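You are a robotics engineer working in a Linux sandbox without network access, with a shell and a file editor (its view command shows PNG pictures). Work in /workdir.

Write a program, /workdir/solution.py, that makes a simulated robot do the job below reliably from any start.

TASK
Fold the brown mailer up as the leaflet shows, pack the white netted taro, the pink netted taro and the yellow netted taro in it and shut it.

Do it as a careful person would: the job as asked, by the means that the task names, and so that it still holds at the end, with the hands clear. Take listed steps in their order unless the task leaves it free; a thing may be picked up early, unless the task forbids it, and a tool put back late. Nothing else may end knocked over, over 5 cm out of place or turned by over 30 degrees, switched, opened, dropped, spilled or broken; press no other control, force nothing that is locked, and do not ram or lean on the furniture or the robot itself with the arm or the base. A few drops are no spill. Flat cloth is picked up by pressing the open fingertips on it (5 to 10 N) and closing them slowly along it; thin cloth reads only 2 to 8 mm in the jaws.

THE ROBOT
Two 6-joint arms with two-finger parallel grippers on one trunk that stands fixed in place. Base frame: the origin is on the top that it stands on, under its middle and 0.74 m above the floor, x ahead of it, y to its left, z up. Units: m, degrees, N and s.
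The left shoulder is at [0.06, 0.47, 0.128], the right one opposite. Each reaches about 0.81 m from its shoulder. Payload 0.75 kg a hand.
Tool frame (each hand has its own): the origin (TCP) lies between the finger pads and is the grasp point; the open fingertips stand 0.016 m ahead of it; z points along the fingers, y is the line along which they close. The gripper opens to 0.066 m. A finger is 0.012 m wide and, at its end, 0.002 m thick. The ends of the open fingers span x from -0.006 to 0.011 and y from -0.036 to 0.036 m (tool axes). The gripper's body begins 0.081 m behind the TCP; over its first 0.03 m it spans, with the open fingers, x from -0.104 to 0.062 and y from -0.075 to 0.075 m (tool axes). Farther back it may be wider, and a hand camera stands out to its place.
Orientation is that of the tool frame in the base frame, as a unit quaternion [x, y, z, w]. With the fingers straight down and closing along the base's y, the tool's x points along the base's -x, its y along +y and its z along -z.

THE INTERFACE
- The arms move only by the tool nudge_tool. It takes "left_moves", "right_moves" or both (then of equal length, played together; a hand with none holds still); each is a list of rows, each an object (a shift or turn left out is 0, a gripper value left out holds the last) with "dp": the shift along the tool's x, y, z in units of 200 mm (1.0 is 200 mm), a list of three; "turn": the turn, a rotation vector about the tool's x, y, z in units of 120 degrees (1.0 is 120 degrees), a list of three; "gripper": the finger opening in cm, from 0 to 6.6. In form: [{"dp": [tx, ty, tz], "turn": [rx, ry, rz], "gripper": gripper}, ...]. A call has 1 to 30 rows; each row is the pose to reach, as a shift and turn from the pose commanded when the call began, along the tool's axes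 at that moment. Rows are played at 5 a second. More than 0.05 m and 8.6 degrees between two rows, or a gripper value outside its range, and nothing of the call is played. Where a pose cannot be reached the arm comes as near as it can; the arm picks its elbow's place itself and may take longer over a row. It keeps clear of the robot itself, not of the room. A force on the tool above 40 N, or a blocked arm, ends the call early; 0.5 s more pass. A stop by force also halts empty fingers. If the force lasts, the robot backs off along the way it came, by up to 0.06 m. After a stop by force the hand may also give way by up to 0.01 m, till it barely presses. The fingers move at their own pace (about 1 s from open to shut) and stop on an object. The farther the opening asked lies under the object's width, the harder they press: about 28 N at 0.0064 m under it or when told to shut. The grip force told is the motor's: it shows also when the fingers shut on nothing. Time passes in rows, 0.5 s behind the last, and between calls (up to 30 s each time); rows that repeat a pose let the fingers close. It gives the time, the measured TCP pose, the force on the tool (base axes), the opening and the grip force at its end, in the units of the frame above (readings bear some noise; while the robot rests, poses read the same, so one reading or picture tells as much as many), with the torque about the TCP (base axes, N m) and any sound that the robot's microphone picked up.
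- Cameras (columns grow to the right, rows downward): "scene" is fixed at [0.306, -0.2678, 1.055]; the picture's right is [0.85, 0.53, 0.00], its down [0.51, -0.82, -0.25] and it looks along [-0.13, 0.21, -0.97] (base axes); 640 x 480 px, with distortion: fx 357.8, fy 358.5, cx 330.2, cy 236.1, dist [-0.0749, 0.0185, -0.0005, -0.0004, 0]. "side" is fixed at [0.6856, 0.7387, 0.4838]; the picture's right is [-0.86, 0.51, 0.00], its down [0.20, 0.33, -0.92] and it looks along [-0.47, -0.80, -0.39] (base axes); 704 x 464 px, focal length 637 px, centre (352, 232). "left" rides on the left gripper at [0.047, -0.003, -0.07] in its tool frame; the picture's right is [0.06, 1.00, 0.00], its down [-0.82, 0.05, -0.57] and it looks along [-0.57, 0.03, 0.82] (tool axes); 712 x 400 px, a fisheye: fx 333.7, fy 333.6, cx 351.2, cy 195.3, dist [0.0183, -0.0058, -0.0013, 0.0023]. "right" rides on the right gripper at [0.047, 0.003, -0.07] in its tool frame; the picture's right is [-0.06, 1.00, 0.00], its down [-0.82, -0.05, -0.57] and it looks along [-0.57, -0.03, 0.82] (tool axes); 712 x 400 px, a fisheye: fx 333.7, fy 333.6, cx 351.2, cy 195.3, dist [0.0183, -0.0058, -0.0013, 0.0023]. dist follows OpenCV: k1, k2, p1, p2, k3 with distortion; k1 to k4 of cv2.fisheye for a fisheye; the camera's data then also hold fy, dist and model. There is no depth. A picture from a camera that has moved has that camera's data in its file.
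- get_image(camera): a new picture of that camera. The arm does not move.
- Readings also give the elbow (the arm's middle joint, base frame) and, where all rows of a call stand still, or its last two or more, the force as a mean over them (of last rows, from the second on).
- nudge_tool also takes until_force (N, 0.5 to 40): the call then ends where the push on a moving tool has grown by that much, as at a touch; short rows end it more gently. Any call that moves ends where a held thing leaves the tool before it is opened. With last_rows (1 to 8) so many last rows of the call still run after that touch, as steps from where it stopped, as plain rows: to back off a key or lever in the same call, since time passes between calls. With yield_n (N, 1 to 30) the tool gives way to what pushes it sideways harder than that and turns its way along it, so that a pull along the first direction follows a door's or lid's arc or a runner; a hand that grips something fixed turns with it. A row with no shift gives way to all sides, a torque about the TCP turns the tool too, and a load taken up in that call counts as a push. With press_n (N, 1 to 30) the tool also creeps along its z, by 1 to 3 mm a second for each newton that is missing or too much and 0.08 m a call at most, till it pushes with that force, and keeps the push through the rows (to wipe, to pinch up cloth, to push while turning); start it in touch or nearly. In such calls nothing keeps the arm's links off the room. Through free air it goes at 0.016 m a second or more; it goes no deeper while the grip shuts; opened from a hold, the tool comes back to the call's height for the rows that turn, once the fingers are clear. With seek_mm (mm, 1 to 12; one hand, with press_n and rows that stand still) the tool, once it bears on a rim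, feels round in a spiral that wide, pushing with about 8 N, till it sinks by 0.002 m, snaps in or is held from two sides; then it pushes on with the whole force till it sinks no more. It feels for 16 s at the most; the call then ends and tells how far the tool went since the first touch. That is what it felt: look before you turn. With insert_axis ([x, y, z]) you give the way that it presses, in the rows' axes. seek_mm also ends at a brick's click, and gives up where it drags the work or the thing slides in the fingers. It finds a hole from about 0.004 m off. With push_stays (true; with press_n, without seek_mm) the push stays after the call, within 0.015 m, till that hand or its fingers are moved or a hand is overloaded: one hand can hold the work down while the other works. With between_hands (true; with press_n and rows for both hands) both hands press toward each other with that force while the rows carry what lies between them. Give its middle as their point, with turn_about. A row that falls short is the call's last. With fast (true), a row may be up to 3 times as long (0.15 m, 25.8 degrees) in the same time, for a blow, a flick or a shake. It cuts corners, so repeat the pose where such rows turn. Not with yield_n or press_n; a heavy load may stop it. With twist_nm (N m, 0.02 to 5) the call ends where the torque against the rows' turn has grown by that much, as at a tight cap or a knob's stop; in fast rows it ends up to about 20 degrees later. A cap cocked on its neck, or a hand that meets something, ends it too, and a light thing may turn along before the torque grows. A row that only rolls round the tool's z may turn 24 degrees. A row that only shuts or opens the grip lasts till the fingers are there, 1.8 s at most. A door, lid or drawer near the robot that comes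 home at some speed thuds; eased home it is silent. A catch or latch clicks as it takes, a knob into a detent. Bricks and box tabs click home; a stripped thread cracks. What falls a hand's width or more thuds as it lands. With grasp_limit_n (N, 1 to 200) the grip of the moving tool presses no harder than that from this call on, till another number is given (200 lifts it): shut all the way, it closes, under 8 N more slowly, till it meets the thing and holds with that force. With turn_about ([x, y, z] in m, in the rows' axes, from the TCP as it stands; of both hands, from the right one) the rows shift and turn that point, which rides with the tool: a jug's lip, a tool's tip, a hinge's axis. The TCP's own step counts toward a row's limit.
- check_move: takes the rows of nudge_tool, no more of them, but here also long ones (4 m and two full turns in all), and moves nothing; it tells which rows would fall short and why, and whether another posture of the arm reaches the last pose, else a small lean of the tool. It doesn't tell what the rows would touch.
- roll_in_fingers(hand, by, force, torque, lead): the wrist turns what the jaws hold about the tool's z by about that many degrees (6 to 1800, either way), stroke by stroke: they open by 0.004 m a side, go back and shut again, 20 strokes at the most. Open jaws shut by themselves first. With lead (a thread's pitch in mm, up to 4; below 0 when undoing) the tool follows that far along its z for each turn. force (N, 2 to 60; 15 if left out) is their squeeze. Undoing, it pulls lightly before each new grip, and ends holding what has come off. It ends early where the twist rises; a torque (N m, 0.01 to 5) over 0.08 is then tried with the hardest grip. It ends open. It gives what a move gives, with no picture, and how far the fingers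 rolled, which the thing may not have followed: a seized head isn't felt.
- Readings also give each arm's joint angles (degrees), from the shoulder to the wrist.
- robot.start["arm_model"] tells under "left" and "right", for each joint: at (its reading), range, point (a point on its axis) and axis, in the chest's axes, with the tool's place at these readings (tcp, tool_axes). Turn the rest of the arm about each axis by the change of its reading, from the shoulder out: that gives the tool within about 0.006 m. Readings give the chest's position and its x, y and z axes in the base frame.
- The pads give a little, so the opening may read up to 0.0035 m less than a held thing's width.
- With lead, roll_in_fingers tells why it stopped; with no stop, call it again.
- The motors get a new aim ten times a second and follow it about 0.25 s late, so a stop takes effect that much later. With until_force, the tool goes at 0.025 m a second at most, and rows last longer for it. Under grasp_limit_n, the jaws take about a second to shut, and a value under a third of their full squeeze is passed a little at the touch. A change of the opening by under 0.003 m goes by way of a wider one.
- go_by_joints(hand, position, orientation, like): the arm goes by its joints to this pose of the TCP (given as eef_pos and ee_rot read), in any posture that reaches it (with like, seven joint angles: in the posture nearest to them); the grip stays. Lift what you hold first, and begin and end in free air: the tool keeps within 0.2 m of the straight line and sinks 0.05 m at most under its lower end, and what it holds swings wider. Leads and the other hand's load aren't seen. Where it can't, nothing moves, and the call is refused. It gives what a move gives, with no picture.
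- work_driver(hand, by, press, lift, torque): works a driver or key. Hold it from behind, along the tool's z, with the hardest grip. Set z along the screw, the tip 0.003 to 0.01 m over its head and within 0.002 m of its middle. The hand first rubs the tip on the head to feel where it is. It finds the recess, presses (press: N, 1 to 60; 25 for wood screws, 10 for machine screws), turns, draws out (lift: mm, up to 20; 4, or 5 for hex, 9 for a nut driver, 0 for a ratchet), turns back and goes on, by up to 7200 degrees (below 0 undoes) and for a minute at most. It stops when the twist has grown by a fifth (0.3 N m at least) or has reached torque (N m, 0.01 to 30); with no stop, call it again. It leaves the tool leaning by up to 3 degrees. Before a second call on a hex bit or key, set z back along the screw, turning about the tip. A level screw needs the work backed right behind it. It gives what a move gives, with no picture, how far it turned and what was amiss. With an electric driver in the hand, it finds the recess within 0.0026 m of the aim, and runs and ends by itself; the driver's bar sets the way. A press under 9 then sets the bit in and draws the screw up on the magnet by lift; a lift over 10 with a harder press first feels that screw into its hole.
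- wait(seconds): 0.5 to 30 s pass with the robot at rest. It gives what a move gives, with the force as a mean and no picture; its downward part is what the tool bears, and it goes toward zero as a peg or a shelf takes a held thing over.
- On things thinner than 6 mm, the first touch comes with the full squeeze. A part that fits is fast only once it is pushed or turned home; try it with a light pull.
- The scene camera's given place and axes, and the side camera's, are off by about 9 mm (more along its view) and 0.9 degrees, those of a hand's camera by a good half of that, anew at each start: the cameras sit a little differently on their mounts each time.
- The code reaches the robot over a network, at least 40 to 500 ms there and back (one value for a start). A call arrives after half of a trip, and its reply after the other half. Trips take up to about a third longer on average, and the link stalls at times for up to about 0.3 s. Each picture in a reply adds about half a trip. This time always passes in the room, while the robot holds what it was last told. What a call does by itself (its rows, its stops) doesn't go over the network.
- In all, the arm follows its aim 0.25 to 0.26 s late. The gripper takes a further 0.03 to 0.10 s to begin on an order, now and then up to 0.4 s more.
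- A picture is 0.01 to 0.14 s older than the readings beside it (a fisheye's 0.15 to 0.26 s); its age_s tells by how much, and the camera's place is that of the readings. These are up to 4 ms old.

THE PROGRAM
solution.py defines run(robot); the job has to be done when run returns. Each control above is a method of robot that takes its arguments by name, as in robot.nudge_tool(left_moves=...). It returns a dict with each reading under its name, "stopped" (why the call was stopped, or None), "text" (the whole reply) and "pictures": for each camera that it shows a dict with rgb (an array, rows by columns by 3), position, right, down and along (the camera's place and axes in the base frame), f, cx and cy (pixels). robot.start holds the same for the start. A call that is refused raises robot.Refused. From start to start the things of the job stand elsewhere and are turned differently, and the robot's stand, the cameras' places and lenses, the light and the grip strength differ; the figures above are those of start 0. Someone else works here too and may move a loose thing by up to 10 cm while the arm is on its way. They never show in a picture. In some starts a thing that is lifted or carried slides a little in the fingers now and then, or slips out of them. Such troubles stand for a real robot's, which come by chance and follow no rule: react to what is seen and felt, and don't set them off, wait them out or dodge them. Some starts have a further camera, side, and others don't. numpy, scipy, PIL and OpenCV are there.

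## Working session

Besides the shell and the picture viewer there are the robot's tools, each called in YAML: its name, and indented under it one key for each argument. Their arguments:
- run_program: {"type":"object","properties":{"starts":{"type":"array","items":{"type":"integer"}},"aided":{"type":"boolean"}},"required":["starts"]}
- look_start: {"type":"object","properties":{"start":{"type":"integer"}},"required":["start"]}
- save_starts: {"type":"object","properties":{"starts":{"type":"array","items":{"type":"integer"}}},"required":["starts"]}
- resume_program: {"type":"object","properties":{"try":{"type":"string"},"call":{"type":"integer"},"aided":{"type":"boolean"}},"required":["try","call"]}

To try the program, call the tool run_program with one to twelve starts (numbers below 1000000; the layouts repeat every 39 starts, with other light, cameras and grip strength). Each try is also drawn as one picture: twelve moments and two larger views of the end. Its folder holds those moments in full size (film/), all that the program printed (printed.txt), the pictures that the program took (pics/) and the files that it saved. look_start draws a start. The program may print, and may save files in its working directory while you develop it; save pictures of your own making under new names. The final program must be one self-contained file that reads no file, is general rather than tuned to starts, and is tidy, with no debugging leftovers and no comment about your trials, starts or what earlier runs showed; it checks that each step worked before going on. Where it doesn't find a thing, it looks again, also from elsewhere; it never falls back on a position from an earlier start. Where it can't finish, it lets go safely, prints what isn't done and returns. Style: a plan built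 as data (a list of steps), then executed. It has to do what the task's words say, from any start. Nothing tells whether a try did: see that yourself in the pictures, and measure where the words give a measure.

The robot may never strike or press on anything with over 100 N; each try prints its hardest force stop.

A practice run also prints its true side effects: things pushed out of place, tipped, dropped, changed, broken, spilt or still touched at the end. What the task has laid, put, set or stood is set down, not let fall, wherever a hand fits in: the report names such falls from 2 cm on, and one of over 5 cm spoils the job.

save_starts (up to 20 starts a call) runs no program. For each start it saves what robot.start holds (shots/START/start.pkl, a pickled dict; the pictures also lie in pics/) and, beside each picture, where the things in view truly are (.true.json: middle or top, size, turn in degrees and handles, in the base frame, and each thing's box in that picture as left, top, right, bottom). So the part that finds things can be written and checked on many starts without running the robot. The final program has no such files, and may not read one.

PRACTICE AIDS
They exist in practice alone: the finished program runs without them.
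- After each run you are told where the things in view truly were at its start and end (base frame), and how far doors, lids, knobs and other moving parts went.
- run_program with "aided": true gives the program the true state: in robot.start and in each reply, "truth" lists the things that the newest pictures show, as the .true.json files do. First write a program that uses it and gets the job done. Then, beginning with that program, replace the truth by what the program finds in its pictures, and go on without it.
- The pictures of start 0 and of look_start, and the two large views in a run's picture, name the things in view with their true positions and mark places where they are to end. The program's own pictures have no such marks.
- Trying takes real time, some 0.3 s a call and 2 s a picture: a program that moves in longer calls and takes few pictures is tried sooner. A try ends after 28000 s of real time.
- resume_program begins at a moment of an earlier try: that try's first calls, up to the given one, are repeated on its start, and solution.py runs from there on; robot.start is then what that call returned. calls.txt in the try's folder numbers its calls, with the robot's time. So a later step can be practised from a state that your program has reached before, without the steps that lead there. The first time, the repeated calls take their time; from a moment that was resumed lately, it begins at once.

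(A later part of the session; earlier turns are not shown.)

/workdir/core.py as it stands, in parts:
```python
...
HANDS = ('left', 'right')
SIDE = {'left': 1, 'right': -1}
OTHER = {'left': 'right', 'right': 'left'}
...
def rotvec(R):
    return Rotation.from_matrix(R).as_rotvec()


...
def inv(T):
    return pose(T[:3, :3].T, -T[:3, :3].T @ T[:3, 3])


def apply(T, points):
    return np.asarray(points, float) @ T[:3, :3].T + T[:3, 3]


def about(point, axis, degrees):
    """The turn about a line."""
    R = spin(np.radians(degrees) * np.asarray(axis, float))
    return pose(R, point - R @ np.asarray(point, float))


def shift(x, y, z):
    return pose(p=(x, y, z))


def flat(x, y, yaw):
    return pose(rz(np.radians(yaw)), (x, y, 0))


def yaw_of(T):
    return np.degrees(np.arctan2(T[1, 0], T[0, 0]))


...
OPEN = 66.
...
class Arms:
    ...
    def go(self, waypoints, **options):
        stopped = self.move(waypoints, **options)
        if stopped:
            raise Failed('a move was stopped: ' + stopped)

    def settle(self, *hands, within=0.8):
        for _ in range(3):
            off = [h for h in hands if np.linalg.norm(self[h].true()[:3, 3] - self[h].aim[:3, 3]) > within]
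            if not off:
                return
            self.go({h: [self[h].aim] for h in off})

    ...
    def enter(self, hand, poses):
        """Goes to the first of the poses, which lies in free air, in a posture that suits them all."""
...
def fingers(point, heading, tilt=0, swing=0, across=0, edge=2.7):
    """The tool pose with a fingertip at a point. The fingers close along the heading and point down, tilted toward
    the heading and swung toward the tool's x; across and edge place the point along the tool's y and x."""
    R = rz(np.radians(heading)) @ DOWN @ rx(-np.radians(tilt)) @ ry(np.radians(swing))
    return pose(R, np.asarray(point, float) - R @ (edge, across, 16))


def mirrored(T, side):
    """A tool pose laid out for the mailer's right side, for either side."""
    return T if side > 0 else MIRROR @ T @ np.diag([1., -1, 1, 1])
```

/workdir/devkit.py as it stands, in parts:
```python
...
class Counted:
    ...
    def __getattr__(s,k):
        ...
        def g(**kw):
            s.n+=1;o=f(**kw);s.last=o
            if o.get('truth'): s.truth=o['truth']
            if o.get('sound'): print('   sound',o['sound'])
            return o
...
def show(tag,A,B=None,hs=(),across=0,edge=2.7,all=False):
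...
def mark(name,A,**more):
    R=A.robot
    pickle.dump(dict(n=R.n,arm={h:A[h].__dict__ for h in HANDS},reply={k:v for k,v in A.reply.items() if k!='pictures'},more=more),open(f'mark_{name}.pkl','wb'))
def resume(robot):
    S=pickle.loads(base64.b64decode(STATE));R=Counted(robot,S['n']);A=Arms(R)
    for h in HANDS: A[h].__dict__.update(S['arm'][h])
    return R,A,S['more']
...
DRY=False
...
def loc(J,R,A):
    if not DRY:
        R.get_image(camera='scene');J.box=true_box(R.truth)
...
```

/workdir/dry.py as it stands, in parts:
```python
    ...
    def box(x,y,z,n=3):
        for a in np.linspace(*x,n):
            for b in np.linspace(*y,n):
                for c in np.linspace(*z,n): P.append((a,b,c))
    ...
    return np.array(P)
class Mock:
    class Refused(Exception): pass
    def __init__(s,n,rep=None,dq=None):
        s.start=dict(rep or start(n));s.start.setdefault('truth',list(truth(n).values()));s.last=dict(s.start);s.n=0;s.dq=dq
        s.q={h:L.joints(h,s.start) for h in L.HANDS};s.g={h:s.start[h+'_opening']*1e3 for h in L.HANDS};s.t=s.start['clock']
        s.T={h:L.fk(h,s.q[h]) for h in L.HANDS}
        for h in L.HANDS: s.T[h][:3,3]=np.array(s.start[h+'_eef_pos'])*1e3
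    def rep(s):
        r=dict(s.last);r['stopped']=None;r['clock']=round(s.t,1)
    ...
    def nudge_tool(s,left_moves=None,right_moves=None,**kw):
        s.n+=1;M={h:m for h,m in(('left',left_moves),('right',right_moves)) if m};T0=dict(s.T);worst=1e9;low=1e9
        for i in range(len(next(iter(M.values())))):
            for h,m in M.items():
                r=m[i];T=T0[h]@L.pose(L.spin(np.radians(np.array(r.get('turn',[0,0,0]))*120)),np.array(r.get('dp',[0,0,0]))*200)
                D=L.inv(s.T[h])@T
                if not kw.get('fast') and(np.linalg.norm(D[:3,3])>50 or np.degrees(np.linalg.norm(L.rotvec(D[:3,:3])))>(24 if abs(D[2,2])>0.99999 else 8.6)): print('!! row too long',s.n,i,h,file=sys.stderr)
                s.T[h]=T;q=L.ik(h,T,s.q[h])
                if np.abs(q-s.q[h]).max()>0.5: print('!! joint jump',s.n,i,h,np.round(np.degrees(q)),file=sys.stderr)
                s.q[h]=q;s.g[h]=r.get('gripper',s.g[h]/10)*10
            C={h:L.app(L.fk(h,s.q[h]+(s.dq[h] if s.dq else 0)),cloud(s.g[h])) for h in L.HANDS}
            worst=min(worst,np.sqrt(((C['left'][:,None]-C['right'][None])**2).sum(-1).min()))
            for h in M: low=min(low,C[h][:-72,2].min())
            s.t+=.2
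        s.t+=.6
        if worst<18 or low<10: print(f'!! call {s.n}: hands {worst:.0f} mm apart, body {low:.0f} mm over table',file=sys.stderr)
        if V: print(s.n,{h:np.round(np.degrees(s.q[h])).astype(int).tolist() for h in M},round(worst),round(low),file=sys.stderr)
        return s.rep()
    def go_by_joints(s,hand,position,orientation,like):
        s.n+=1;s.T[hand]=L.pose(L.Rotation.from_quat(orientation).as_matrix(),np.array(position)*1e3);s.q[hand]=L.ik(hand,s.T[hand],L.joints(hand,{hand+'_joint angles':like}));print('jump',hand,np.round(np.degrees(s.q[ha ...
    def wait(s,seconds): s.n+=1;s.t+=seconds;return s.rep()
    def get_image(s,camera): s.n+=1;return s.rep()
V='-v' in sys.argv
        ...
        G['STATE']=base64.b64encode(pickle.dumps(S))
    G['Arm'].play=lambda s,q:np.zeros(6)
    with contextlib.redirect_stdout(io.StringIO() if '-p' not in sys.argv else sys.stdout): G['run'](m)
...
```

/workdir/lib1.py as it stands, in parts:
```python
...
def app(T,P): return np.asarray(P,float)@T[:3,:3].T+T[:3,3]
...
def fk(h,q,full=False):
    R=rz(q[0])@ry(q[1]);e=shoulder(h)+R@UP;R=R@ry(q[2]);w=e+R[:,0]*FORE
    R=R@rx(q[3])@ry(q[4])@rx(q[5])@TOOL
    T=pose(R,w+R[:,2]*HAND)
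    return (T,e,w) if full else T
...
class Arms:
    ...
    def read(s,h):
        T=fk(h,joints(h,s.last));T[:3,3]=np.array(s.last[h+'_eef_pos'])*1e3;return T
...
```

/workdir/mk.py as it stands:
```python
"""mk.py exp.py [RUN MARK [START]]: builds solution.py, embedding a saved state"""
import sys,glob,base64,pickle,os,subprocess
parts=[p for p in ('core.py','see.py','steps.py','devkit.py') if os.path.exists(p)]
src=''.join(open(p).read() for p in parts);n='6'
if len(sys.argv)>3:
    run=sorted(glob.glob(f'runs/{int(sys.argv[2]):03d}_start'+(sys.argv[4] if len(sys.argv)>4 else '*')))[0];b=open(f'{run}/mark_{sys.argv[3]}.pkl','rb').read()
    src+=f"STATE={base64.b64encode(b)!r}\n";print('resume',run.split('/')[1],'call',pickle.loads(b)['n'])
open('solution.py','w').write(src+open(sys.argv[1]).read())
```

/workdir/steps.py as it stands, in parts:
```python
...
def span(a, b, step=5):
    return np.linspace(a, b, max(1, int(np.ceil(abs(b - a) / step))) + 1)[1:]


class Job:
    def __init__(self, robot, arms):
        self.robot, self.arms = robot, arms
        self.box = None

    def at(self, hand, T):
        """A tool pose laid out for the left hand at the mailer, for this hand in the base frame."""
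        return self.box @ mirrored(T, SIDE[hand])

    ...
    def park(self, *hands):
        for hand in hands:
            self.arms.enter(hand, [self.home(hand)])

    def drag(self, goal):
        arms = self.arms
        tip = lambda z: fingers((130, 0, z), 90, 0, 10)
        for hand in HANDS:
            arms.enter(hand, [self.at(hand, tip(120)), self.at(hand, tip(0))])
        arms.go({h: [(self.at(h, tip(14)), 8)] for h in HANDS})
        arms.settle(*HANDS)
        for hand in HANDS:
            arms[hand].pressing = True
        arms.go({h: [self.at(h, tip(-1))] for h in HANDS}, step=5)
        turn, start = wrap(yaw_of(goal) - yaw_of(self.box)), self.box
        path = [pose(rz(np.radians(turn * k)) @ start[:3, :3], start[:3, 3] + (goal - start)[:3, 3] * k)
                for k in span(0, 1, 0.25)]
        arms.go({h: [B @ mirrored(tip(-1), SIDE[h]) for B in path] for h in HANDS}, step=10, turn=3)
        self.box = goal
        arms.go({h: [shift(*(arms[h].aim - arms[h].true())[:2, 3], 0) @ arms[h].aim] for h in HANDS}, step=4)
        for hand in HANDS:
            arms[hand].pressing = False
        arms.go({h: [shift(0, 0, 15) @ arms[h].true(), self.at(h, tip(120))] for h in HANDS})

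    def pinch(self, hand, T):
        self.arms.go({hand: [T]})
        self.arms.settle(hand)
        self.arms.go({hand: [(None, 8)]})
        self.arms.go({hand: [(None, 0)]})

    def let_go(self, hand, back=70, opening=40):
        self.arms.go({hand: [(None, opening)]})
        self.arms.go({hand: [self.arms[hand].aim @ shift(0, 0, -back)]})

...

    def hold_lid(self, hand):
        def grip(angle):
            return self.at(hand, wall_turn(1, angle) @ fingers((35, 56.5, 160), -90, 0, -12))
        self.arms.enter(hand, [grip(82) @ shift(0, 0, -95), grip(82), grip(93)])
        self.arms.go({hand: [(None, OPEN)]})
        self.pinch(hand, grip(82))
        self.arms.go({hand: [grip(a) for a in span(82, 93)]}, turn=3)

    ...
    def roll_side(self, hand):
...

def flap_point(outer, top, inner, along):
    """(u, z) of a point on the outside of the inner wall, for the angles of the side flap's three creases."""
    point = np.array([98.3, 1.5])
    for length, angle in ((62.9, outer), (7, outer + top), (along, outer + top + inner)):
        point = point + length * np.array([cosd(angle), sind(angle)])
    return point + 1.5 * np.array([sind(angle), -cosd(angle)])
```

resume_program:
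  try: "026_start6"
  call: 140
  aided: true

```text
start 6: the program ran to its end; ended at 416 s after 64 calls; force stops 0; side effects: none; picture: runs/027_start6/film.png
truly, at the start (base frame, m): brown mailer middle [0.242, -0.009, 0.002], turned 87.0 degrees; white netted taro middle [0.17, -0.352, 0.017], turned 163.0 degrees; brown mailer inside top [0.238, -0.009, 0.003], turned 87.0 degrees; pink netted taro middle [0.031, -0.23, 0.017], turned 146.0 degrees; yellow netted taro middle [0.046, 0.275, 0.018], turned 176.0 degrees; brown mailer front wall middle [0.329, -0.014, 0.002], turned to 0.0 degrees (shut 90.0, open 0.0); brown mailer left front ear middle [0.321, -0.134, 0.002], turned to -0.0 degrees (shut 90.0, open 0.0); brown mailer right front ear middle [0.335, 0.105, 0.002], turned to -0.0 degrees (shut 90.0, open 0.0); brown mailer back wall middle [0.154, -0.004, 0.002], turned to -0.0 degrees (shut 90.0, open 0.0); brown mailer left outer wall middle [0.234, -0.139, 0.002], turned to -0.0 degrees (shut 90.0, open 0.0); brown mailer right outer wall middle [0.249, 0.12, 0.002], turned to -0.0 degrees (shut 90.0, open 0.0); brown mailer left wall top middle [0.232, -0.174, 0.002], turned to 0.0 degrees (shut 90.0, open 0.0); brown mailer right wall top middle [0.251, 0.155, 0.002], turned to 0.0 degrees (shut 90.0, open 0.0); brown mailer left back ear middle [0.148, -0.124, 0.002], turned to 0.0 degrees (shut 90.0, open 0.0); brown mailer right back ear middle [0.162, 0.115, 0.002], turned to 0.0 degrees (shut 90.0, open 0.0); brown mailer left inner wall middle [0.23, -0.208, 0.002], turned to 0.0 degrees (shut 90.0, open 0.0)
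truly, at the end (base frame, m): brown mailer middle [0.306, -0.003, 0.002], turned 107.0 degrees; white netted taro middle [0.17, -0.352, 0.017], turned 163.0 degrees; brown mailer inside top [0.302, -0.004, 0.003], turned 107.0 degrees; pink netted taro middle [0.031, -0.23, 0.017], turned 146.0 degrees; yellow netted taro middle [0.046, 0.275, 0.018], turned 176.0 degrees; brown mailer left lid wing middle [0.287, -0.124, 0.12], turned to -0.7 degrees (shut 90.0, open 0.0); brown mailer right inner wall middle [0.247, 0.188, 0.002], turned to -0.0 degrees (shut 90.0, open 0.0); brown mailer right lid wing middle [0.222, 0.087, 0.12], turned to 0.4 degrees (shut 90.0, open 0.0); brown mailer right wall top middle [0.257, 0.155, 0.002], turned to 0.8 degrees (shut 90.0, open 0.0); brown mailer left wall top middle [0.334, -0.094, 0.065], turned to 80.6 degrees (shut 90.0, open 0.0); brown mailer right front ear middle [0.308, 0.101, 0.033], turned to 81.6 degrees (shut 90.0, open 0.0); brown mailer left back ear middle [0.304, -0.103, 0.031], turned to 89.5 degrees (shut 90.0, open 0.0); brown mailer right outer wall middle [0.267, 0.121, 0.002], turned to 0.1 degrees (shut 90.0, open 0.0); brown mailer left outer wall middle [0.335, -0.097, 0.033], turned to 89.6 degrees (shut 90.0, open 0.0); brown mailer left inner wall middle [0.332, -0.09, 0.035], turned to 98.6 degrees (shut 90.0, open 0.0); brown mailer right back ear middle [0.247, 0.081, 0.031], turned to 84.5 degrees (shut 90.0, open 0.0)
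truly, parts that move: brown mailer front wall turns from 90 (shut) to 0 (open) degrees: 0 at the start, 0 to 87.6 on the way, 87.6 at the end; brown mailer left front ear turns from 90 (shut) to 0 (open) degrees: -0 at the start, -0 to 89.9 on the way, 89.5 at the end; brown mailer right front ear turns from 90 (shut) to 0 (open) degrees: -0 at the start, -0 to 87.6 on the way, 81.6 at the end; brown mailer back wall turns from 90 (shut) to 0 (open) degrees: -0 at the start, -0 to 92.3 on the way, 90.7 at the end; brown mailer left outer wall turns from 90 (shut) to 0 (open) degrees: -0 at the start, -0 to 90.3 on the way, 89.6 at the end; brown mailer right outer wall turns from 90 (shut) to 0 (open) degrees: -0 at the start, -0 to 0.5 on the way, 0.1 at the end; brown mailer left wall top turns from 90 (shut) to 0 (open) degrees: 0 at the start, 0 to 80.6 on the way, 80.6 at the end; brown mailer right wall top turns from 90 (shut) to 0 (open) degrees: 0 at the start, 0 to 0.8 on the way, 0.8 at the end
[lid #150] box=[257 0 2 y89 t0] B=92.3 F=86.6 LBe=76.7 LFe=87.2 Lw=1.1 RBe=84.6 RFe=81.5
[rolled #160] box=[261 0 2 y90 t0] B=90.4 LBe=89.5 LFe=89.5 Li=101.9 Lo=89.7 Lt=77.3 Lw=-0.5 lid=1.7 | r (-93 -15 17) e(2.4 1.1 4.0) F(-5 4 1) g12
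[squeezed #162] Lt=78.7 | r (-93 -15 16) e(2.7 0.5 3.3) F(3 1 9) g8
[pressed #164] box=[261 1 2 y90 t0] Li=100.8 Lt=79.6 | r (-93 -16 16) e(2.8 0.4 7.1) F(2 1 18) g8
[side #171] box=[261 0 2 y90 t0] LFe=89.5 Li=98.7 Lo=89.6 Lt=80.6 RBe=84.6 RFe=81.4 Rt=0.8
[lid #181] box=[287 -3 2 y99 t0] tuck=1.5
[rolled #192] box=[288 -6 2 y99 t0] | l (95 -21 12) e(-1.3 -4.6 -0.2) F(-7 -3 -2) g11
[squeezed #194] box=[288 -4 3 y101 t1] RFe=87.5 | l (96 -16 14) e(0.5 -0.4 1.0) F(-7 -3 0) g2
[pressed #196] box=[287 -5 2 y101 t0] F=87.6 | l (97 -15 12) e(0.7 1.2 3.0) F(4 2 8) g2
[side #203] box=[306 -3 2 y107 t0] LBe=89.5 Li=98.6 Lo=89.6 Lt=80.6 RBe=84.5 RFe=81.6 Rt=0.8
```

View /workdir/v/a.png

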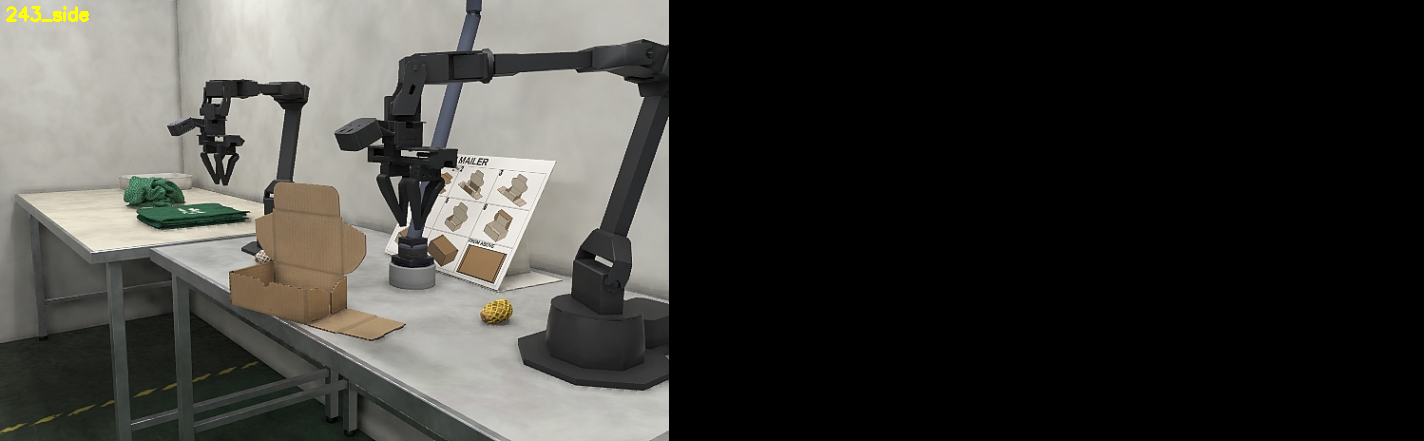

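```bash
cd /workdir && python - <<'EOF'
s=open('/workdir/devkit.py').read()
s=s.replace("if o.get('sound'): print('   sound',o['sound'])","""for l in o.get('text','').splitlines():
                if re.search('click|sound|hear|microph|thud|crack',l): print('   #%d'%s.n,l[:150])""")
open('/workdir/devkit.py','w').write(s)
s=open('/workdir/steps.py').read()
s=s.replace("""        arms[hand].pressing = True
        arms.go({hand: [shift(0, 0, -4) @ arms[hand].aim]}, step=1)
        arms[hand].pressing = False
        self.trace('pressed', hand)
""","")
s=s.replace("def hold_lid(self, hand):","def hold_lid(self, hand, lean):").replace("grip(82)","grip(lean)").replace("span(82, 93)","span(lean, 93)")
s=s.replace("""

def flap_point""","""
    def seat(self, hand):
        arms = self.arms

        def tip(z):
            return self.at(hand, fingers((90.5, -12, z), -90, 0, -8))
        arms.enter(hand, [tip(110), tip(60)])
        arms.go({hand: [(tip(74), 0)]})
        arms.settle(hand)
        arms[hand].pressing = True
        for z in (65, 62, 59):
            arms.go({hand: [tip(z)]}, step=2)
            self.trace(f'seat{z}', hand)
        self.robot.wait(seconds=8)
        arms.go({hand: [tip(72)]}, step=4)
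        arms[hand].pressing = False
        arms.go({hand: [tip(110)]})


def flap_point""")
open('/workdir/steps.py','w').write(s)
EOF
cat > e12.py <<'EOF'
def run(robot):
    R,A,more=resume(robot);J=Job(R,A);J.box=more['box']
    J.seat('right');J.park('right');loc(J,R,A);show('seated',A,all=True)
    for a,b in (('right','left'),):
        J.hold_lid(a,90);loc(J,R,A);show('lid',A)
        J.roll_side(b);J.park(b);J.let_go(a,95);J.park(a);loc(J,R,A);show('side',A)
        J.seat(b);J.park(b);loc(J,R,A);show('seated',A,all=True);mark('folded',A,box=J.box)
    R.get_image(camera='side')
EOF
python mk.py e12.py 27 side_right && python dry.py 6
```

```text
resume 027_start6 call 171
dry ok 218 calls 447 s
```

resume_program:
  try: "027_start6"
  call: 171
  aided: true

```text
start 6: the program ran to its end; ended at 467 s after 63 calls; force stops 0; side effects: none; picture: runs/028_start6/film.png
truly, at the start (base frame, m): brown mailer middle [0.242, -0.009, 0.002], turned 87.0 degrees; white netted taro middle [0.17, -0.352, 0.017], turned 163.0 degrees; brown mailer inside top [0.238, -0.009, 0.003], turned 87.0 degrees; pink netted taro middle [0.031, -0.23, 0.017], turned 146.0 degrees; yellow netted taro middle [0.046, 0.275, 0.018], turned 176.0 degrees; brown mailer front wall middle [0.329, -0.014, 0.002], turned to 0.0 degrees (shut 90.0, open 0.0); brown mailer left front ear middle [0.321, -0.134, 0.002], turned to -0.0 degrees (shut 90.0, open 0.0); brown mailer right front ear middle [0.335, 0.105, 0.002], turned to -0.0 degrees (shut 90.0, open 0.0); brown mailer back wall middle [0.154, -0.004, 0.002], turned to -0.0 degrees (shut 90.0, open 0.0); brown mailer left outer wall middle [0.234, -0.139, 0.002], turned to -0.0 degrees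 (shut 90.0, open 0.0); brown mailer right outer wall middle [0.249, 0.12, 0.002], turned to -0.0 degrees (shut 90.0, open 0.0); brown mailer left wall top middle [0.232, -0.174, 0.002], turned to 0.0 degrees (shut 90.0, open 0.0); brown mailer right wall top middle [0.251, 0.155, 0.002], turned to 0.0 degrees (shut 90.0, open 0.0); brown mailer left back ear middle [0.148, -0.124, 0.002], turned to 0.0 degrees (shut 90.0, open 0.0); brown mailer right back ear middle [0.162, 0.115, 0.002], turned to 0.0 degrees (shut 90.0, open 0.0); brown mailer left inner wall middle [0.23, -0.208, 0.002], turned to 0.0 degrees (shut 90.0, open 0.0)
truly, at the end (base frame, m): brown mailer middle [0.265, 0.0, 0.002], turned 91.0 degrees; white netted taro middle [0.17, -0.352, 0.017], turned 163.0 degrees; brown mailer inside top [0.261, 0.0, 0.003], turned 91.0 degrees; pink netted taro middle [0.031, -0.23, 0.017], turned 146.0 degrees; yellow netted taro middle [0.046, 0.275, 0.018], turned 176.0 degrees; brown mailer left lid wing middle [0.212, -0.111, 0.12], turned to -1.4 degrees (shut 90.0, open 0.0); brown mailer right lid wing middle [0.209, 0.11, 0.12], turned to -0.2 degrees (shut 90.0, open 0.0); brown mailer right wall top middle [0.263, 0.096, 0.065], turned to 81.9 degrees (shut 90.0, open 0.0); brown mailer left wall top middle [0.267, -0.095, 0.065], turned to 80.4 degrees (shut 90.0, open 0.0); brown mailer right front ear middle [0.297, 0.096, 0.033], turned to 89.5 degrees (shut 90.0, open 0.0); brown mailer right outer wall middle [0.263, 0.099, 0.033], turned to 89.6 degrees (shut 90.0, open 0.0); brown mailer left outer wall middle [0.267, -0.098, 0.033], turned to 89.6 degrees (shut 90.0, open 0.0); brown mailer right inner wall middle [0.263, 0.092, 0.035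], turned to 97.4 degrees (shut 90.0, open 0.0); brown mailer left front ear middle [0.3, -0.094, 0.033], turned to 89.5 degrees (shut 90.0, open 0.0); brown mailer left inner wall middle [0.267, -0.091, 0.035], turned to 98.9 degrees (shut 90.0, open 0.0); brown mailer right back ear middle [0.232, 0.095, 0.031], turned to 89.5 degrees (shut 90.0, open 0.0)
truly, parts that move: brown mailer front wall turns from 90 (shut) to 0 (open) degrees: 0 at the start, 0 to 87.1 on the way, 86.5 at the end; brown mailer left front ear turns from 90 (shut) to 0 (open) degrees: -0 at the start, -0 to 89.9 on the way, 89.5 at the end; brown mailer right front ear turns from 90 (shut) to 0 (open) degrees: -0 at the start, -0 to 90 on the way, 89.5 at the end; brown mailer back wall turns from 90 (shut) to 0 (open) degrees: -0 at the start, -0 to 92.3 on the way, 90.5 at the end; brown mailer left outer wall turns from 90 (shut) to 0 (open) degrees: -0 at the start, -0 to 90.3 on the way, 89.6 at the end; brown mailer right outer wall turns from 90 (shut) to 0 (open) degrees: -0 at the start, -0 to 90.4 on the way, 89.6 at the end; brown mailer left wall top turns from 90 (shut) to 0 (open) degrees: 0 at the start, 0 to 80.4 on the way, 80.4 at the end; brown mailer right wall top turns from 90 (shut) to 0 (open) degrees: 0 at the start, 0 to 81.9 on the way, 81.9 at the end
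[seat65 #178] box=[260 7 2 y89 t0] B=90.5 F=86.5 LBe=89.5 LFe=89.5 Li=99.2 Lo=89.6 Lt=80.1 Lw=-1.0 RFe=81.4 lid=1.5 | r (-89 -14 77) e(1.8 -1.8 12.0) F(-6 -3 28) g0
[seat62 #180] | r (-88 -14 77) e(2.8 -2.2 15.0) F(-8 -2 34) g0
[seat59 #182] lid=2.8 | r (-87 -17 77) e(3.6 -4.6 18.3) F(-7 -3 37) g0
[seated #187] box=[260 8 2 y89 t0] LFe=89.5 Li=99.2 Lo=89.6 Lt=80.1 Lw=-1.5 RBe=84.5 RFe=81.4
[lid #197] box=[260 8 3 y90 t1] lid=1.0
   #206 heard: click, click
[rolled #208] box=[268 5 2 y89 t0] RBe=89.6 RFe=89.5 Ri=109.5 Ro=89.9 Rt=69.2 | l (91 -20 20) e(-5.2 -3.5 7.6) F(-4 -3 6) g13
[squeezed #210] Ri=102.2 Rt=78.1 | l (93 -20 19) e(-2.8 -3.5 6.3) F(-1 -1 16) g9
   #211 heard: click, click
[side #217] box=[266 9 2 y90 t0] Ri=97.4 Rt=81.9 Rw=-1.0
[seat65 #224] box=[265 1 2 y91 t0] Rw=-0.2 lid=2.6 | l (87 -14 76) e(-3.1 -1.7 11.0) F(3 -1 25) g0
[seat62 #226] lid=3.5 | l (87 -16 76) e(-3.9 -3.8 14.1) F(4 -3 26) g0
[seat59 #228] box=[265 0 2 y91 t0] lid=4.5 | l (86 -17 76) e(-4.4 -5.4 17.1) F(4 -2 30) g0
[seated #233] box=[265 0 2 y91 t0] LFe=89.5 Li=98.9 Lo=89.6 Lt=80.4 Lw=-1.4 RBe=89.5 RFe=89.5 Ri=97.4 Ro=89.6 Rt=81.9
```

```bash
cd /workdir && python - <<'EOF'
s=open('/workdir/steps.py').read()
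s=s.replace("fingers((90.5, -12, z), -90, 0, -8)","fingers((91.5, -20, z), -25, 0, 0)")
s=s.replace("for z in (65, 62, 59):","for z in (65, 62.5, 60):")
open('/workdir/steps.py','w').write(s)
EOF
cat > e12.py <<'EOF'
def run(robot):
    R,A,more=resume(robot);J=Job(R,A);J.box=more['box']
    for b in HANDS:
        J.seat(b);J.park(b);loc(J,R,A);show('seated',A,all=True)
    R.wait(seconds=30);loc(J,R,A);show('seated',A);mark('folded',A,box=J.box)
    for t in R.truth:
        if t['name'] in('brown mailer inside','brown mailer lid','brown mailer tuck flap','brown mailer left lid wing') or 'goal' in t['name']: print({k:v for k,v in t.items() if k!='box'})
    A.enter('right',[J.at('right',fingers((60,-90,190),0,0,25))]);R.get_image(camera='right');R.get_image(camera='side')
EOF
python mk.py e12.py 28 folded && python dry.py 6
```

```text
resume 028_start6 call 233Traceback (most recent call last):
  File "/workdir/dry.py", line 70, in <module>
    with contextlib.redirect_stdout(io.StringIO() if '-p' not in sys.argv else sys.stdout): G['run'](m)
                                                                                            ~~~~~~~~^^^
  File "solution.py", line 526, in run
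    A.enter('right',[J.at('right',fingers((60,-90,190),0,0,25))]);R.get_image(camera='right');R.get_image(camera='side')
    ~~~~~~~^^^^^^^^^^^^^^^^^^^^^^^^^^^^^^^^^^^^^^^^^^^^^^^^^^^^^^
  File "solution.py", line 285, in enter
    raise Failed(f'the {hand} arm cannot follow the move from {np.round(poses[0][:3, 3])}')
Failed: the right arm cannot follow the move from [365. -58. 203.]
```

```bash
cd /workdir && sed -i 's/fingers((60,-90,190),0,0,25)/fingers((60,-10,150),90,-10,-10)/' e12.py && python mk.py e12.py 28 folded && python dry.py 6
```

```text
resume 028_start6 call 233
dry ok 261 calls 538 s
```

resume_program:
  try: "028_start6"
  call: 233
  aided: true

```text
start 6: the program ran to its end; ended at 549 s after 37 calls; force stops 0; side effects: taro box flap is still touched; picture: runs/029_start6/film.png
truly, at the start (base frame, m): brown mailer middle [0.242, -0.009, 0.002], turned 87.0 degrees; white netted taro middle [0.17, -0.352, 0.017], turned 163.0 degrees; brown mailer inside top [0.238, -0.009, 0.003], turned 87.0 degrees; pink netted taro middle [0.031, -0.23, 0.017], turned 146.0 degrees; yellow netted taro middle [0.046, 0.275, 0.018], turned 176.0 degrees; brown mailer front wall middle [0.329, -0.014, 0.002], turned to 0.0 degrees (shut 90.0, open 0.0); brown mailer left front ear middle [0.321, -0.134, 0.002], turned to -0.0 degrees (shut 90.0, open 0.0); brown mailer right front ear middle [0.335, 0.105, 0.002], turned to -0.0 degrees (shut 90.0, open 0.0); brown mailer back wall middle [0.154, -0.004, 0.002], turned to -0.0 degrees (shut 90.0, open 0.0); brown mailer left outer wall middle [0.234, -0.139, 0.002], turned to -0.0 degrees (shut 90.0, open 0.0); brown mailer right outer wall middle [0.249, 0.12, 0.002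], turned to -0.0 degrees (shut 90.0, open 0.0); brown mailer left wall top middle [0.232, -0.174, 0.002], turned to 0.0 degrees (shut 90.0, open 0.0); brown mailer right wall top middle [0.251, 0.155, 0.002], turned to 0.0 degrees (shut 90.0, open 0.0); brown mailer left back ear middle [0.148, -0.124, 0.002], turned to 0.0 degrees (shut 90.0, open 0.0); brown mailer right back ear middle [0.162, 0.115, 0.002], turned to 0.0 degrees (shut 90.0, open 0.0); brown mailer left inner wall middle [0.23, -0.208, 0.002], turned to 0.0 degrees (shut 90.0, open 0.0)
truly, at the end (base frame, m): brown mailer middle [0.267, 0.034, 0.002], turned 87.0 degrees; white netted taro middle [0.17, -0.352, 0.017], turned 163.0 degrees; brown mailer inside top [0.263, 0.034, 0.003], turned 87.0 degrees; pink netted taro middle [0.031, -0.23, 0.017], turned 146.0 degrees; yellow netted taro middle [0.046, 0.275, 0.018], turned 176.0 degrees; brown mailer left lid wing middle [0.207, -0.073, 0.12], turned to -1.3 degrees (shut 90.0, open 0.0); brown mailer left wall top middle [0.262, -0.061, 0.065], turned to 87.3 degrees (shut 90.0, open 0.0); brown mailer tuck flap middle [0.217, 0.037, 0.202], turned to 0.3 degrees (shut 90.0, open 0.0); brown mailer lid middle [0.213, 0.037, 0.119], turned to 2.4 degrees (shut 90.0, open 0.0); brown mailer left inner wall middle [0.262, -0.057, 0.034], turned to 92.0 degrees (shut 90.0, open 0.0); brown mailer left outer wall middle [0.262, -0.064, 0.033], turned to 89.6 degrees (shut 90.0, open 0.0); brown mailer left front ear middle [0.295, -0.063, 0.033], turned to 89.5 degrees (shut 90.0, open 0.0); brown mailer left back ear middle [0.231, -0.059, 0.031], turned to 89.5 degrees (shut 90.0, open 0.0); brown mailer front wall middle [0.325, 0.031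, 0.033], turned to 86.5 degrees (shut 90.0, open 0.0); brown mailer back wall middle [0.21, 0.037, 0.033], turned to 90.4 degrees (shut 90.0, open 0.0); brown mailer right wall top middle [0.271, 0.129, 0.065], turned to 87.8 degrees (shut 90.0, open 0.0)
truly, parts that move: brown mailer front wall turns from 90 (shut) to 0 (open) degrees: 0 at the start, 0 to 86.5 on the way, 86.5 at the end; brown mailer left front ear turns from 90 (shut) to 0 (open) degrees: -0 at the start, -0 to 90.1 on the way, 89.5 at the end; brown mailer right front ear turns from 90 (shut) to 0 (open) degrees: -0 at the start, -0 to 90.1 on the way, 89.5 at the end; brown mailer back wall turns from 90 (shut) to 0 (open) degrees: -0 at the start, -0 to 91.2 on the way, 90.4 at the end; brown mailer left outer wall turns from 90 (shut) to 0 (open) degrees: -0 at the start, -0 to 90.4 on the way, 89.6 at the end; brown mailer right outer wall turns from 90 (shut) to 0 (open) degrees: -0 at the start, -0 to 90.4 on the way, 89.6 at the end; brown mailer left wall top turns from 90 (shut) to 0 (open) degrees: 0 at the start, 0 to 87.3 on the way, 87.3 at the end; brown mailer right wall top turns from 90 (shut) to 0 (open) degrees: 0 at the start, 0 to 87.9 on the way, 87.8 at the end
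[seat65 #240] box=[264 1 2 y91 t0] B=90.4 F=86.5 Lt=80.4 RBe=89.5 RFe=89.5 Ri=97.4 Ro=89.8 Rt=81.8 lid=1.3 | l (91 -21 67) e(-0.8 -1.5 1.8) F(-1 -0 5) g0
[seat62.5 #242] | l (90 -22 67) e(-1.5 -1.5 4.1) F(-0 -1 6) g0
[seat60 #244] Ri=91.6 Rt=87.8 | l (90 -22 66) e(-1.8 -1.6 5.9) F(-2 -2 13) g0
[seated #249] box=[264 1 2 y91 t0] LFe=89.5 Li=98.9 Lo=89.6 Lt=80.4 Lw=-1.4 RBe=89.5 RFe=89.5 Ri=91.5 Ro=89.6 Rt=87.9
[seat65 #256] LBe=89.6 | r (-89 -21 68) e(2.2 -0.9 2.8) F(1 -1 6) g0
[seat62.5 #258] Li=96.7 Lo=90.4 Lt=82.6 | r (-89 -21 68) e(2.8 -0.9 5.0) F(1 -1 11) g0
[seat60 #260] Li=93.3 Lt=86.0 | r (-88 -21 67) e(3.2 -0.9 7.3) F(1 0 14) g0
[seated #265] box=[264 1 2 y91 t0] LFe=89.5 Li=92.0 Lo=89.6 Lt=87.3 Lw=-1.3 RBe=89.5 RFe=89.5 Ri=91.5 Ro=89.6 Rt=87.8
[seated #267] 
{'name': 'brown mailer inside', 'top': [0.26, 0.001, 0.003], 'size': [0.152, 0.086], 'yaw': 91.0}
{'name': 'brown mailer left lid wing', 'centre': [0.211, -0.11, 0.12], 'handles': [[0.211, -0.133, 0.131]], 'moves': 'turns', 'axis': [0.03, 0.0, 1.0], 'pivot': [0.211, -0.087, 0.118], 'now': -1.3, 'shut_open': [90.0, 0.0]}
```

```bash
cd /workdir && cat > model.py <<'EOF'


# ---------------------------------------------------------------- the mailer
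# Its frame has u toward the left arm, v toward the lid and z up. Panels are laid out on the flat blank.

def both(half):
    return half + [(-u, v) for u, v in half[::-1]]


def sided(name, parent, hinge, outline):
    """A panel and its mirror image."""
    return {(name, s): (parent if isinstance(parent, str) else (parent[0], s), (hinge * s, 0, 1.5), (0, -s, 0),
                        [(u * s, v) for u, v in outline][::s]) for s in (1, -1)}


EAR = [(95, 59), (144, 59), (148, 63), (148, 100.5), (123, 115.5), (95, 117.5)]
PANELS = {      # name: parent, a point of the crease, its axis, outline (anticlockwise)
    'floor': (None, None, None, both([(98.3, -56.5), (98.3, 56.5)])),
    'front': ('floor', (0, -56.5, 1.5), (-1, 0, 0), both([(7, -112), (10, -119), (95, -119), (95, -56.5)])),
    'back': ('floor', (0, 56.5, 1.5), (1, 0, 0), both([(95, 56.5), (95, 119.7)])),
    'lid': ('back', (0, 119.7, 1.5), (1, 0, 0), both([(87, 119.7), (87, 230)])),
    'tuck': ('lid', (0, 230, 1.5), (1, 0, 0), both([(82, 230), (82, 267), (79.3, 277), (72, 284.3), (62, 287)])),
    **sided('front ear', 'front', 95, [(u, -v) for u, v in EAR[::-1]]),
    **sided('back ear', 'back', 95, EAR),
    **sided('wing', 'lid', 87, [(87, 122), (100, 125.5), (112, 132), (122, 141), (132, 153), (141.5, 167), (141.5, 205),
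                                (89, 224), (87, 224)]),
    **sided('outer', 'floor', 98.3, [(98.3, -57.2), (161.2, -57.2), (161.2, 57.2), (98.3, 57.2)]),
    **sided('top', ('outer',), 161.2, [(161.2, -55), (168.2, -53.4), (168.2, 53.4), (161.2, 55)]),
    **sided('inner', ('top',), 168.2, [(168.2, -53.4), (229.5, -50.3), (229.5, -38), (232, -37), (232, -19), (229.5, -18),
                                       (229.5, 18), (232, 19), (232, 37), (229.5, 38), (229.5, 50.3), (168.2, 53.4)]),
}


def panel_poses(fold):
    """For the angles of the creases, what takes each panel from the flat blank to its place."""
    out = {}
    for name, (parent, point, axis, _) in PANELS.items():
        out[name] = out[parent] @ about(point, axis, fold.get(name, 0)) if parent else np.eye(4)
    return out
EOF
sed -i "s/('core.py','see.py'/('core.py','model.py','see.py'/" mk.py
python - <<'EOF'
s=open('/workdir/dry.py').read()
s=s.replace("""            for h in M: low=min(low,C[h][:-72,2].min())
""","""            for h in M: low=min(low,C[h][:-72,2].min())
            J=G['Job'].last
            if J is not None and J.box is not None:
                PP=G['panel_poses'](J.fold)
                for h in M:
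                    D=L.app(L.fk(h,s.q[h]+(s.dq[h] if s.dq else 0)),dense(s.g[h]))
                    for name,T in PP.items():
                        P=L.app(L.inv(J.box@T),D);o=np.array(G['PANELS'][name][3],np.float32);m=(np.abs(P[:,2]-1.5)<6)&(P[:,0]>o[:,0].min())&(P[:,0]<o[:,0].max())&(P[:,1]>o[:,1].min())&(P[:,1]<o[:,1].max())
                        if any(cv2.pointPolygonTest(o,(float(p[0]),float(p[1])),False)>=0 for p in P[m]): hits.add((h,name))
""").replace("worst=1e9;low=1e9","worst=1e9;low=1e9;hits=set()").replace("        if V: print(s.n,{h:","        if hits: print(f'!! call {s.n}: body meets',hits,file=sys.stderr)\n        if V: print(s.n,{h:")
s=s.replace("class Mock:","""import cv2,functools
@functools.lru_cache(None)
def _dense():
    P=[]
    for x,y,z in (((-104,-61),(-21,21),(-125,-85)),((-61,-25),(-21,21),(-115,-90)),((-14,18),(-75,75),(-112,-81)),((35,62),(-16,16),(-90,-66)),((-25,25),(-30,30),(-260,-112))):
        P.append(np.stack(np.meshgrid(*[np.linspace(a,b,int((b-a)/9)+2) for a,b in (x,y,z)]),-1).reshape(-1,3))
    return np.vstack(P)
def dense(g): return _dense()
class Mock:""")
open('/workdir/dry.py','w').write(s)
s=open('/workdir/steps.py').read()
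s=s.replace("        self.box = None\n","        self.box, self.fold = None, {}\n")
s=s.replace("""

def flap_point""","""
    def taro_grip(self, spot, hand, lean=0):
        \"\"\"The tool pose round a taro that lies along the v of a frame on the table.\"\"\"
        return spot @ mirrored(fingers((0, 0, 9), 0, lean, 12), SIDE[hand])

    def pack(self, hand, taro, u):
        arms, lean = self.arms, 10 * np.sign(u) * SIDE[hand]
        goal = self.taro_grip(self.box @ shift(u, 4, 3), hand, lean)
        grips = [self.taro_grip(taro @ flat(0, 0, turn), hand, lean) for turn in (90, -90)]
        grip = min(grips, key=lambda T: np.linalg.norm(rotvec(T[:3, :3].T @ goal[:3, :3])))
        arms.enter(hand, [shift(0, 0, 110) @ grip, grip, shift(0, 0, 85) @ grip, shift(0, 0, 85) @ goal, goal])
        arms.go({hand: [(shift(0, 0, 45) @ grip, OPEN), grip]})
        arms.settle(hand)
        arms.go({hand: [(None, 0)]}, grasp_limit_n=15)
        self.trace('gripped', hand)
        width = arms.opening(hand)
        arms.go({hand: [shift(0, 0, 85) @ grip, shift(0, 0, 85) @ goal, shift(0, 0, 8) @ goal]}, step=20, carrying=True)
        arms.settle(hand)
        arms.go({hand: [goal]}, step=4)
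        self.trace('down', hand)
        arms.go({hand: [(None, width + 9)]}, grasp_limit_n=200)
        arms.go({hand: [goal @ shift(0, 0, -80)]}, step=15)

    def fold_wing(self, hand):
        arms = self.arms

        def tip(angle, gap=3.5, radius=42):
            point = apply(about((87, 56.5, 0), (0, 0, -1), angle), (87 + radius, 56.5 + gap, 130))
            return self.at(hand, fingers(point, 90 - np.interp(angle, (60, 150), (0, 25)), 0, 65))
        first = tip(0, 22, 38)
        push = [tip(a) for a in span(-10, 152, 10)]
        arms.enter(hand, [first @ shift(0, 0, -60), first] + push)
        arms.go({hand: [(first, 0)]})
        arms.settle(hand)
        arms.go({hand: push}, step=8)
        self.robot.wait(seconds=12)
        self.trace('wing', hand)
        arms.go({hand: [tip(a) for a in span(152, 80, 10)] + [tip(80) @ shift(0, 0, -60)]}, step=12)
        self.fold['wing', SIDE[hand]] = 90

    def bend_tuck(self, hand):
        arms = self.arms

        def grip(angle):
            return self.at(hand, about((0, 56.5, 175), (1, 0, 0), angle) @ fingers((30, 56.5, 190), -90, 0, -30))
        arms.enter(hand, [grip(0) @ shift(0, 0, -70)] + [grip(a) for a in span(-20, 100, 20)])
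        arms.go({hand: [(None, 50)]})
        self.pinch(hand, grip(0))
        arms.go({hand: [grip(a) for a in span(0, 100)]})
        self.trace('tuck', hand)
        arms.go({hand: [grip(a) for a in span(100, 55)]})
        self.fold['tuck'] = 55
        self.let_go(hand)

    def shut(self, hand):
        arms, holder = self.arms, OTHER[hand]
        stop = self.at(holder, about((0, 60, 25), (1, 0, 0), -45) @ fingers((0, 60, 25), 180, 0, 0))
        arms.enter(holder, [shift(-15, 0, 90) @ stop, stop])
        arms.go({holder: [(shift(-15, 0, 0) @ stop, OPEN), stop]})
        arms.settle(holder)
        self.trace('stop', holder)

        def straddle(lid, tuck, gap=0, behind=0):
            P = panel_poses({'back': 90, 'lid': lid, 'tuck': tuck})
            front, rear = apply(P['tuck'], (10, 230 + 36, -gap)), apply(P['lid'], (10, 119.7 + 76, -behind))
            line = front - rear
            tilt = np.degrees(np.arctan2(line[2], -line[1]))
            opening = min(OPEN, np.linalg.norm(line))
            return self.at(hand, fingers(front, -90, tilt, -15, opening / 2)), opening
        way = [straddle(0, 50, 8, 26), straddle(10, 65, 0, 22), straddle(20, 75, 0, 15), straddle(30, 82, 0, 7), straddle(40, 88)]
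        bend = [straddle(46, 97), straddle(52, 106), straddle(57, 110)]
        enter = [straddle(62, 110), straddle(66, 108)]

        def press(lid, tilt):
            point = apply(panel_poses({'back': 90, 'lid': lid})['lid'], (10, 119.7 + 80, 0))
            return self.at(hand, fingers(point, -90, tilt, -15, -OPEN / 2)), OPEN
        down = [press(68, -12), press(74, 0), press(82, 6), press(88, 8)]
        arms.enter(hand, [way[0][0] @ shift(0, 0, -50)] + [T for T, _ in way + bend + enter + down])
        arms.go({hand: [(None, way[0][1]), way[0]]})
        arms.settle(hand)
        for k, part in enumerate((way[1:], bend, enter, down[:1], down[1:])):
            arms.go({hand: part}, step=5, turn=3)
            self.trace(f'shut{k}', hand)
            self.robot.get_image(camera='side')
        self.robot.wait(seconds=15)
        arms.go({hand: [shift(0, 0, 70) @ arms[hand].aim]}, step=10)
        arms.go({holder: [shift(-15, 0, 0) @ stop, shift(-15, 0, 90) @ stop]})


def flap_point""")
open('/workdir/steps.py','w').write(s)
s=open('/workdir/devkit.py').read()
s+='''Job.last=None
_init=Job.__init__
def _init2(J,*a): _init(J,*a);Job.last=J
Job.__init__=_init2
FOLDED={'front':87,'back':90,**{(n,s):90 for n in('front ear','back ear','outer','top','inner') for s in(1,-1)}}
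def true_taros(truth): return {t['name'].split()[0]:flat(t['centre'][0]*1e3,t['centre'][1]*1e3,t['yaw']) for t in truth if t['name'].endswith('netted taro') and 'goal' not in t['name']}
'''
open('/workdir/devkit.py','w').write(s)
EOF
cat > e13.py <<'EOF'
def run(robot):
    R,A,more=resume(robot);J=Job(R,A);J.box=more['box'];J.fold=dict(FOLDED)
    R.get_image(camera='scene');taros=true_taros(R.truth if not DRY else robot.truth0)
    for n,h,u in (('white','right',-51),('yellow','left',51),('pink','right',0)):
        J.pack(h,taros[n],u);J.park(h);loc(J,R,A);print({k:np.round([*(inv(J.box)@T)[:2,3],yaw_of(inv(J.box)@T)]) for k,T in true_taros(R.truth).items()})
    mark('packed',A,box=J.box)
    for a,b in (('left','right'),('right','left')):
        J.hold_lid(a,91);loc(J,R,A);J.fold_wing(b);J.park(b);J.let_go(a,95);J.park(a);loc(J,R,A);show('wing',A)
    mark('wings',A,box=J.box)
    J.bend_tuck('right');J.park('right');loc(J,R,A);show('bent',A);mark('bent',A,box=J.box)
    J.shut('right');J.park(*HANDS);loc(J,R,A);show('shut',A,all=True);R.wait(seconds=30);loc(J,R,A);show('later',A)
EOF
sed -i "s/    G\['Arm'\].play=/    m.truth0=list(truth(n).values())\n    G['Arm'].play=/" dry.py
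python mk.py e13.py 29 folded && python dry.py 6
```

```text
resume 029_start6 call 267
dry ok 367 calls 751 s!! call 273: body meets {('right', 'tuck')}
!! call 283: body meets {('left', 'lid'), ('left', 'tuck')}
!! call 293: body meets {('right', 'tuck')}
!! call 346: hands 1 mm apart, body 172 mm over table
!! call 347: hands 7 mm apart, body 176 mm over table
!! call 347: body meets {('right', 'tuck')}
!! call 350: body meets {('right', 'tuck')}
!! call 359: body meets {('right', 'tuck')}
!! call 363: body meets {('right', 'tuck')}
!! call 365: hands 13 mm apart, body 114 mm over table
```

```bash
cd /workdir && python - <<'EOF'
s=open('/workdir/steps.py').read()
s=s.replace("""        arms.enter(hand, [shift(0, 0, 110) @ grip, grip, shift(0, 0, 85) @ grip, shift(0, 0, 85) @ goal, goal])
""","""        beside = self.taro_grip(self.box @ shift(215 * SIDE[hand], -15, 30), hand, lean)
        carry = [shift(0, 0, 25) @ grip, beside, shift(0, 0, 50) @ beside, shift(0, 0, 75) @ goal @ shift(0, 0, -4),
                 goal @ shift(0, 0, -8)]
        arms.enter(hand, [shift(0, 0, 110) @ grip, grip] + carry)
""").replace("[shift(0, 0, 85) @ grip, shift(0, 0, 85) @ goal, shift(0, 0, 8) @ goal], step=20","carry").replace("{hand: [shift(0, 0, 85) @ grip, shift(0, 0, 85) @ goal, shift(0, 0, 8) @ goal]}","{hand: carry}")
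s=s.replace("arms.go({hand: [goal @ shift(0, 0, -80)]}, step=15)","arms.go({hand: [goal @ shift(0, 0, -80), shift(0, 0, 80) @ beside]}, step=15)")
s=s.replace("shift(0, 0, 75) @ goal @ shift(0, 0, -4)","goal @ shift(0, 0, -80)")
a=s.index("        stop = self.at(holder");b=s.index("        def straddle")
blk=s[a:b];s=s[:a]+s[b:]
s=s.replace("""        for k, part in enumerate((way[1:], bend, enter, down[:1], down[1:])):
""","""        arms.go({hand: way[1:]}, step=5, turn=3)
        self.fold.update(lid=40, tuck=88)
        self.trace('over', hand)
        point = (18, 62.5, 32)
        stop = self.at(holder, about(point, (0, 1, 0), 25) @ about(point, (1, 0, 0), -42) @ fingers(point, 180))
        away = [shift(-20, 0, 0) @ stop, shift(-20, 130 * SIDE[holder], 60) @ stop]
        arms.enter(holder, away[::-1] + [stop])
        arms.go({holder: [(away[0], OPEN), stop]})
        arms.settle(holder)
        self.trace('stop', holder)
        for k, part in enumerate((bend, enter, down[:1], down[1:])):
""").replace("""        arms.go({hand: [shift(0, 0, 70) @ arms[hand].aim]}, step=10)
        arms.go({holder: [shift(-15, 0, 0) @ stop, shift(-15, 0, 90) @ stop]})""","""        self.fold.update(lid=90, tuck=90)
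        arms.go({holder: away})
        arms.go({hand: [shift(0, 0, 70) @ arms[hand].aim]}, step=10)""")
open('/workdir/steps.py','w').write(s)
EOF
python mk.py e13.py 29 folded && python dry.py 6 -v 2>&1 | sed -n '1,200p' | grep -B1 -A1 '!!\|ok' | cut -c1-140
```

```text
resume 029_start6 call 267
281 {'left': [-82, -6, 52, -13, 57, -73]} 502 81
!! call 283: body meets {('left', ('wing', 1))}
283 {'left': [-61, 39, -20, -7, 86, -63]} 230 92
--
344 {'right': [90, 12, 7, -56, 68, 19]} 251 172
!! call 345: body meets {('right', 'tuck')}
345 {'right': [61, 21, -11, 6, 67, -29]} 197 176
--
356 {'right': [52, 33, -22, 22, 78, -40]} 92 129
!! call 359: body meets {('right', 'tuck')}
359 {'right': [58, 26, -8, 4, 58, -32]} 74 135
--
366 {'right': [28, -15, 18, 3, 90, 30]} 206 209
dry ok 367 calls 760 s
```

```bash
cd /workdir && sed -i 's/shift(215 \* SIDE\[hand\], -15, 30)/shift(250 * SIDE[hand], -15, 30)/' steps.py && python mk.py e13.py 29 folded && python dry.py 6
```

```text
resume 029_start6 call 267
dry ok 368 calls 763 s!! call 346: body meets {('right', 'tuck')}
!! call 360: body meets {('right', 'tuck')}
```

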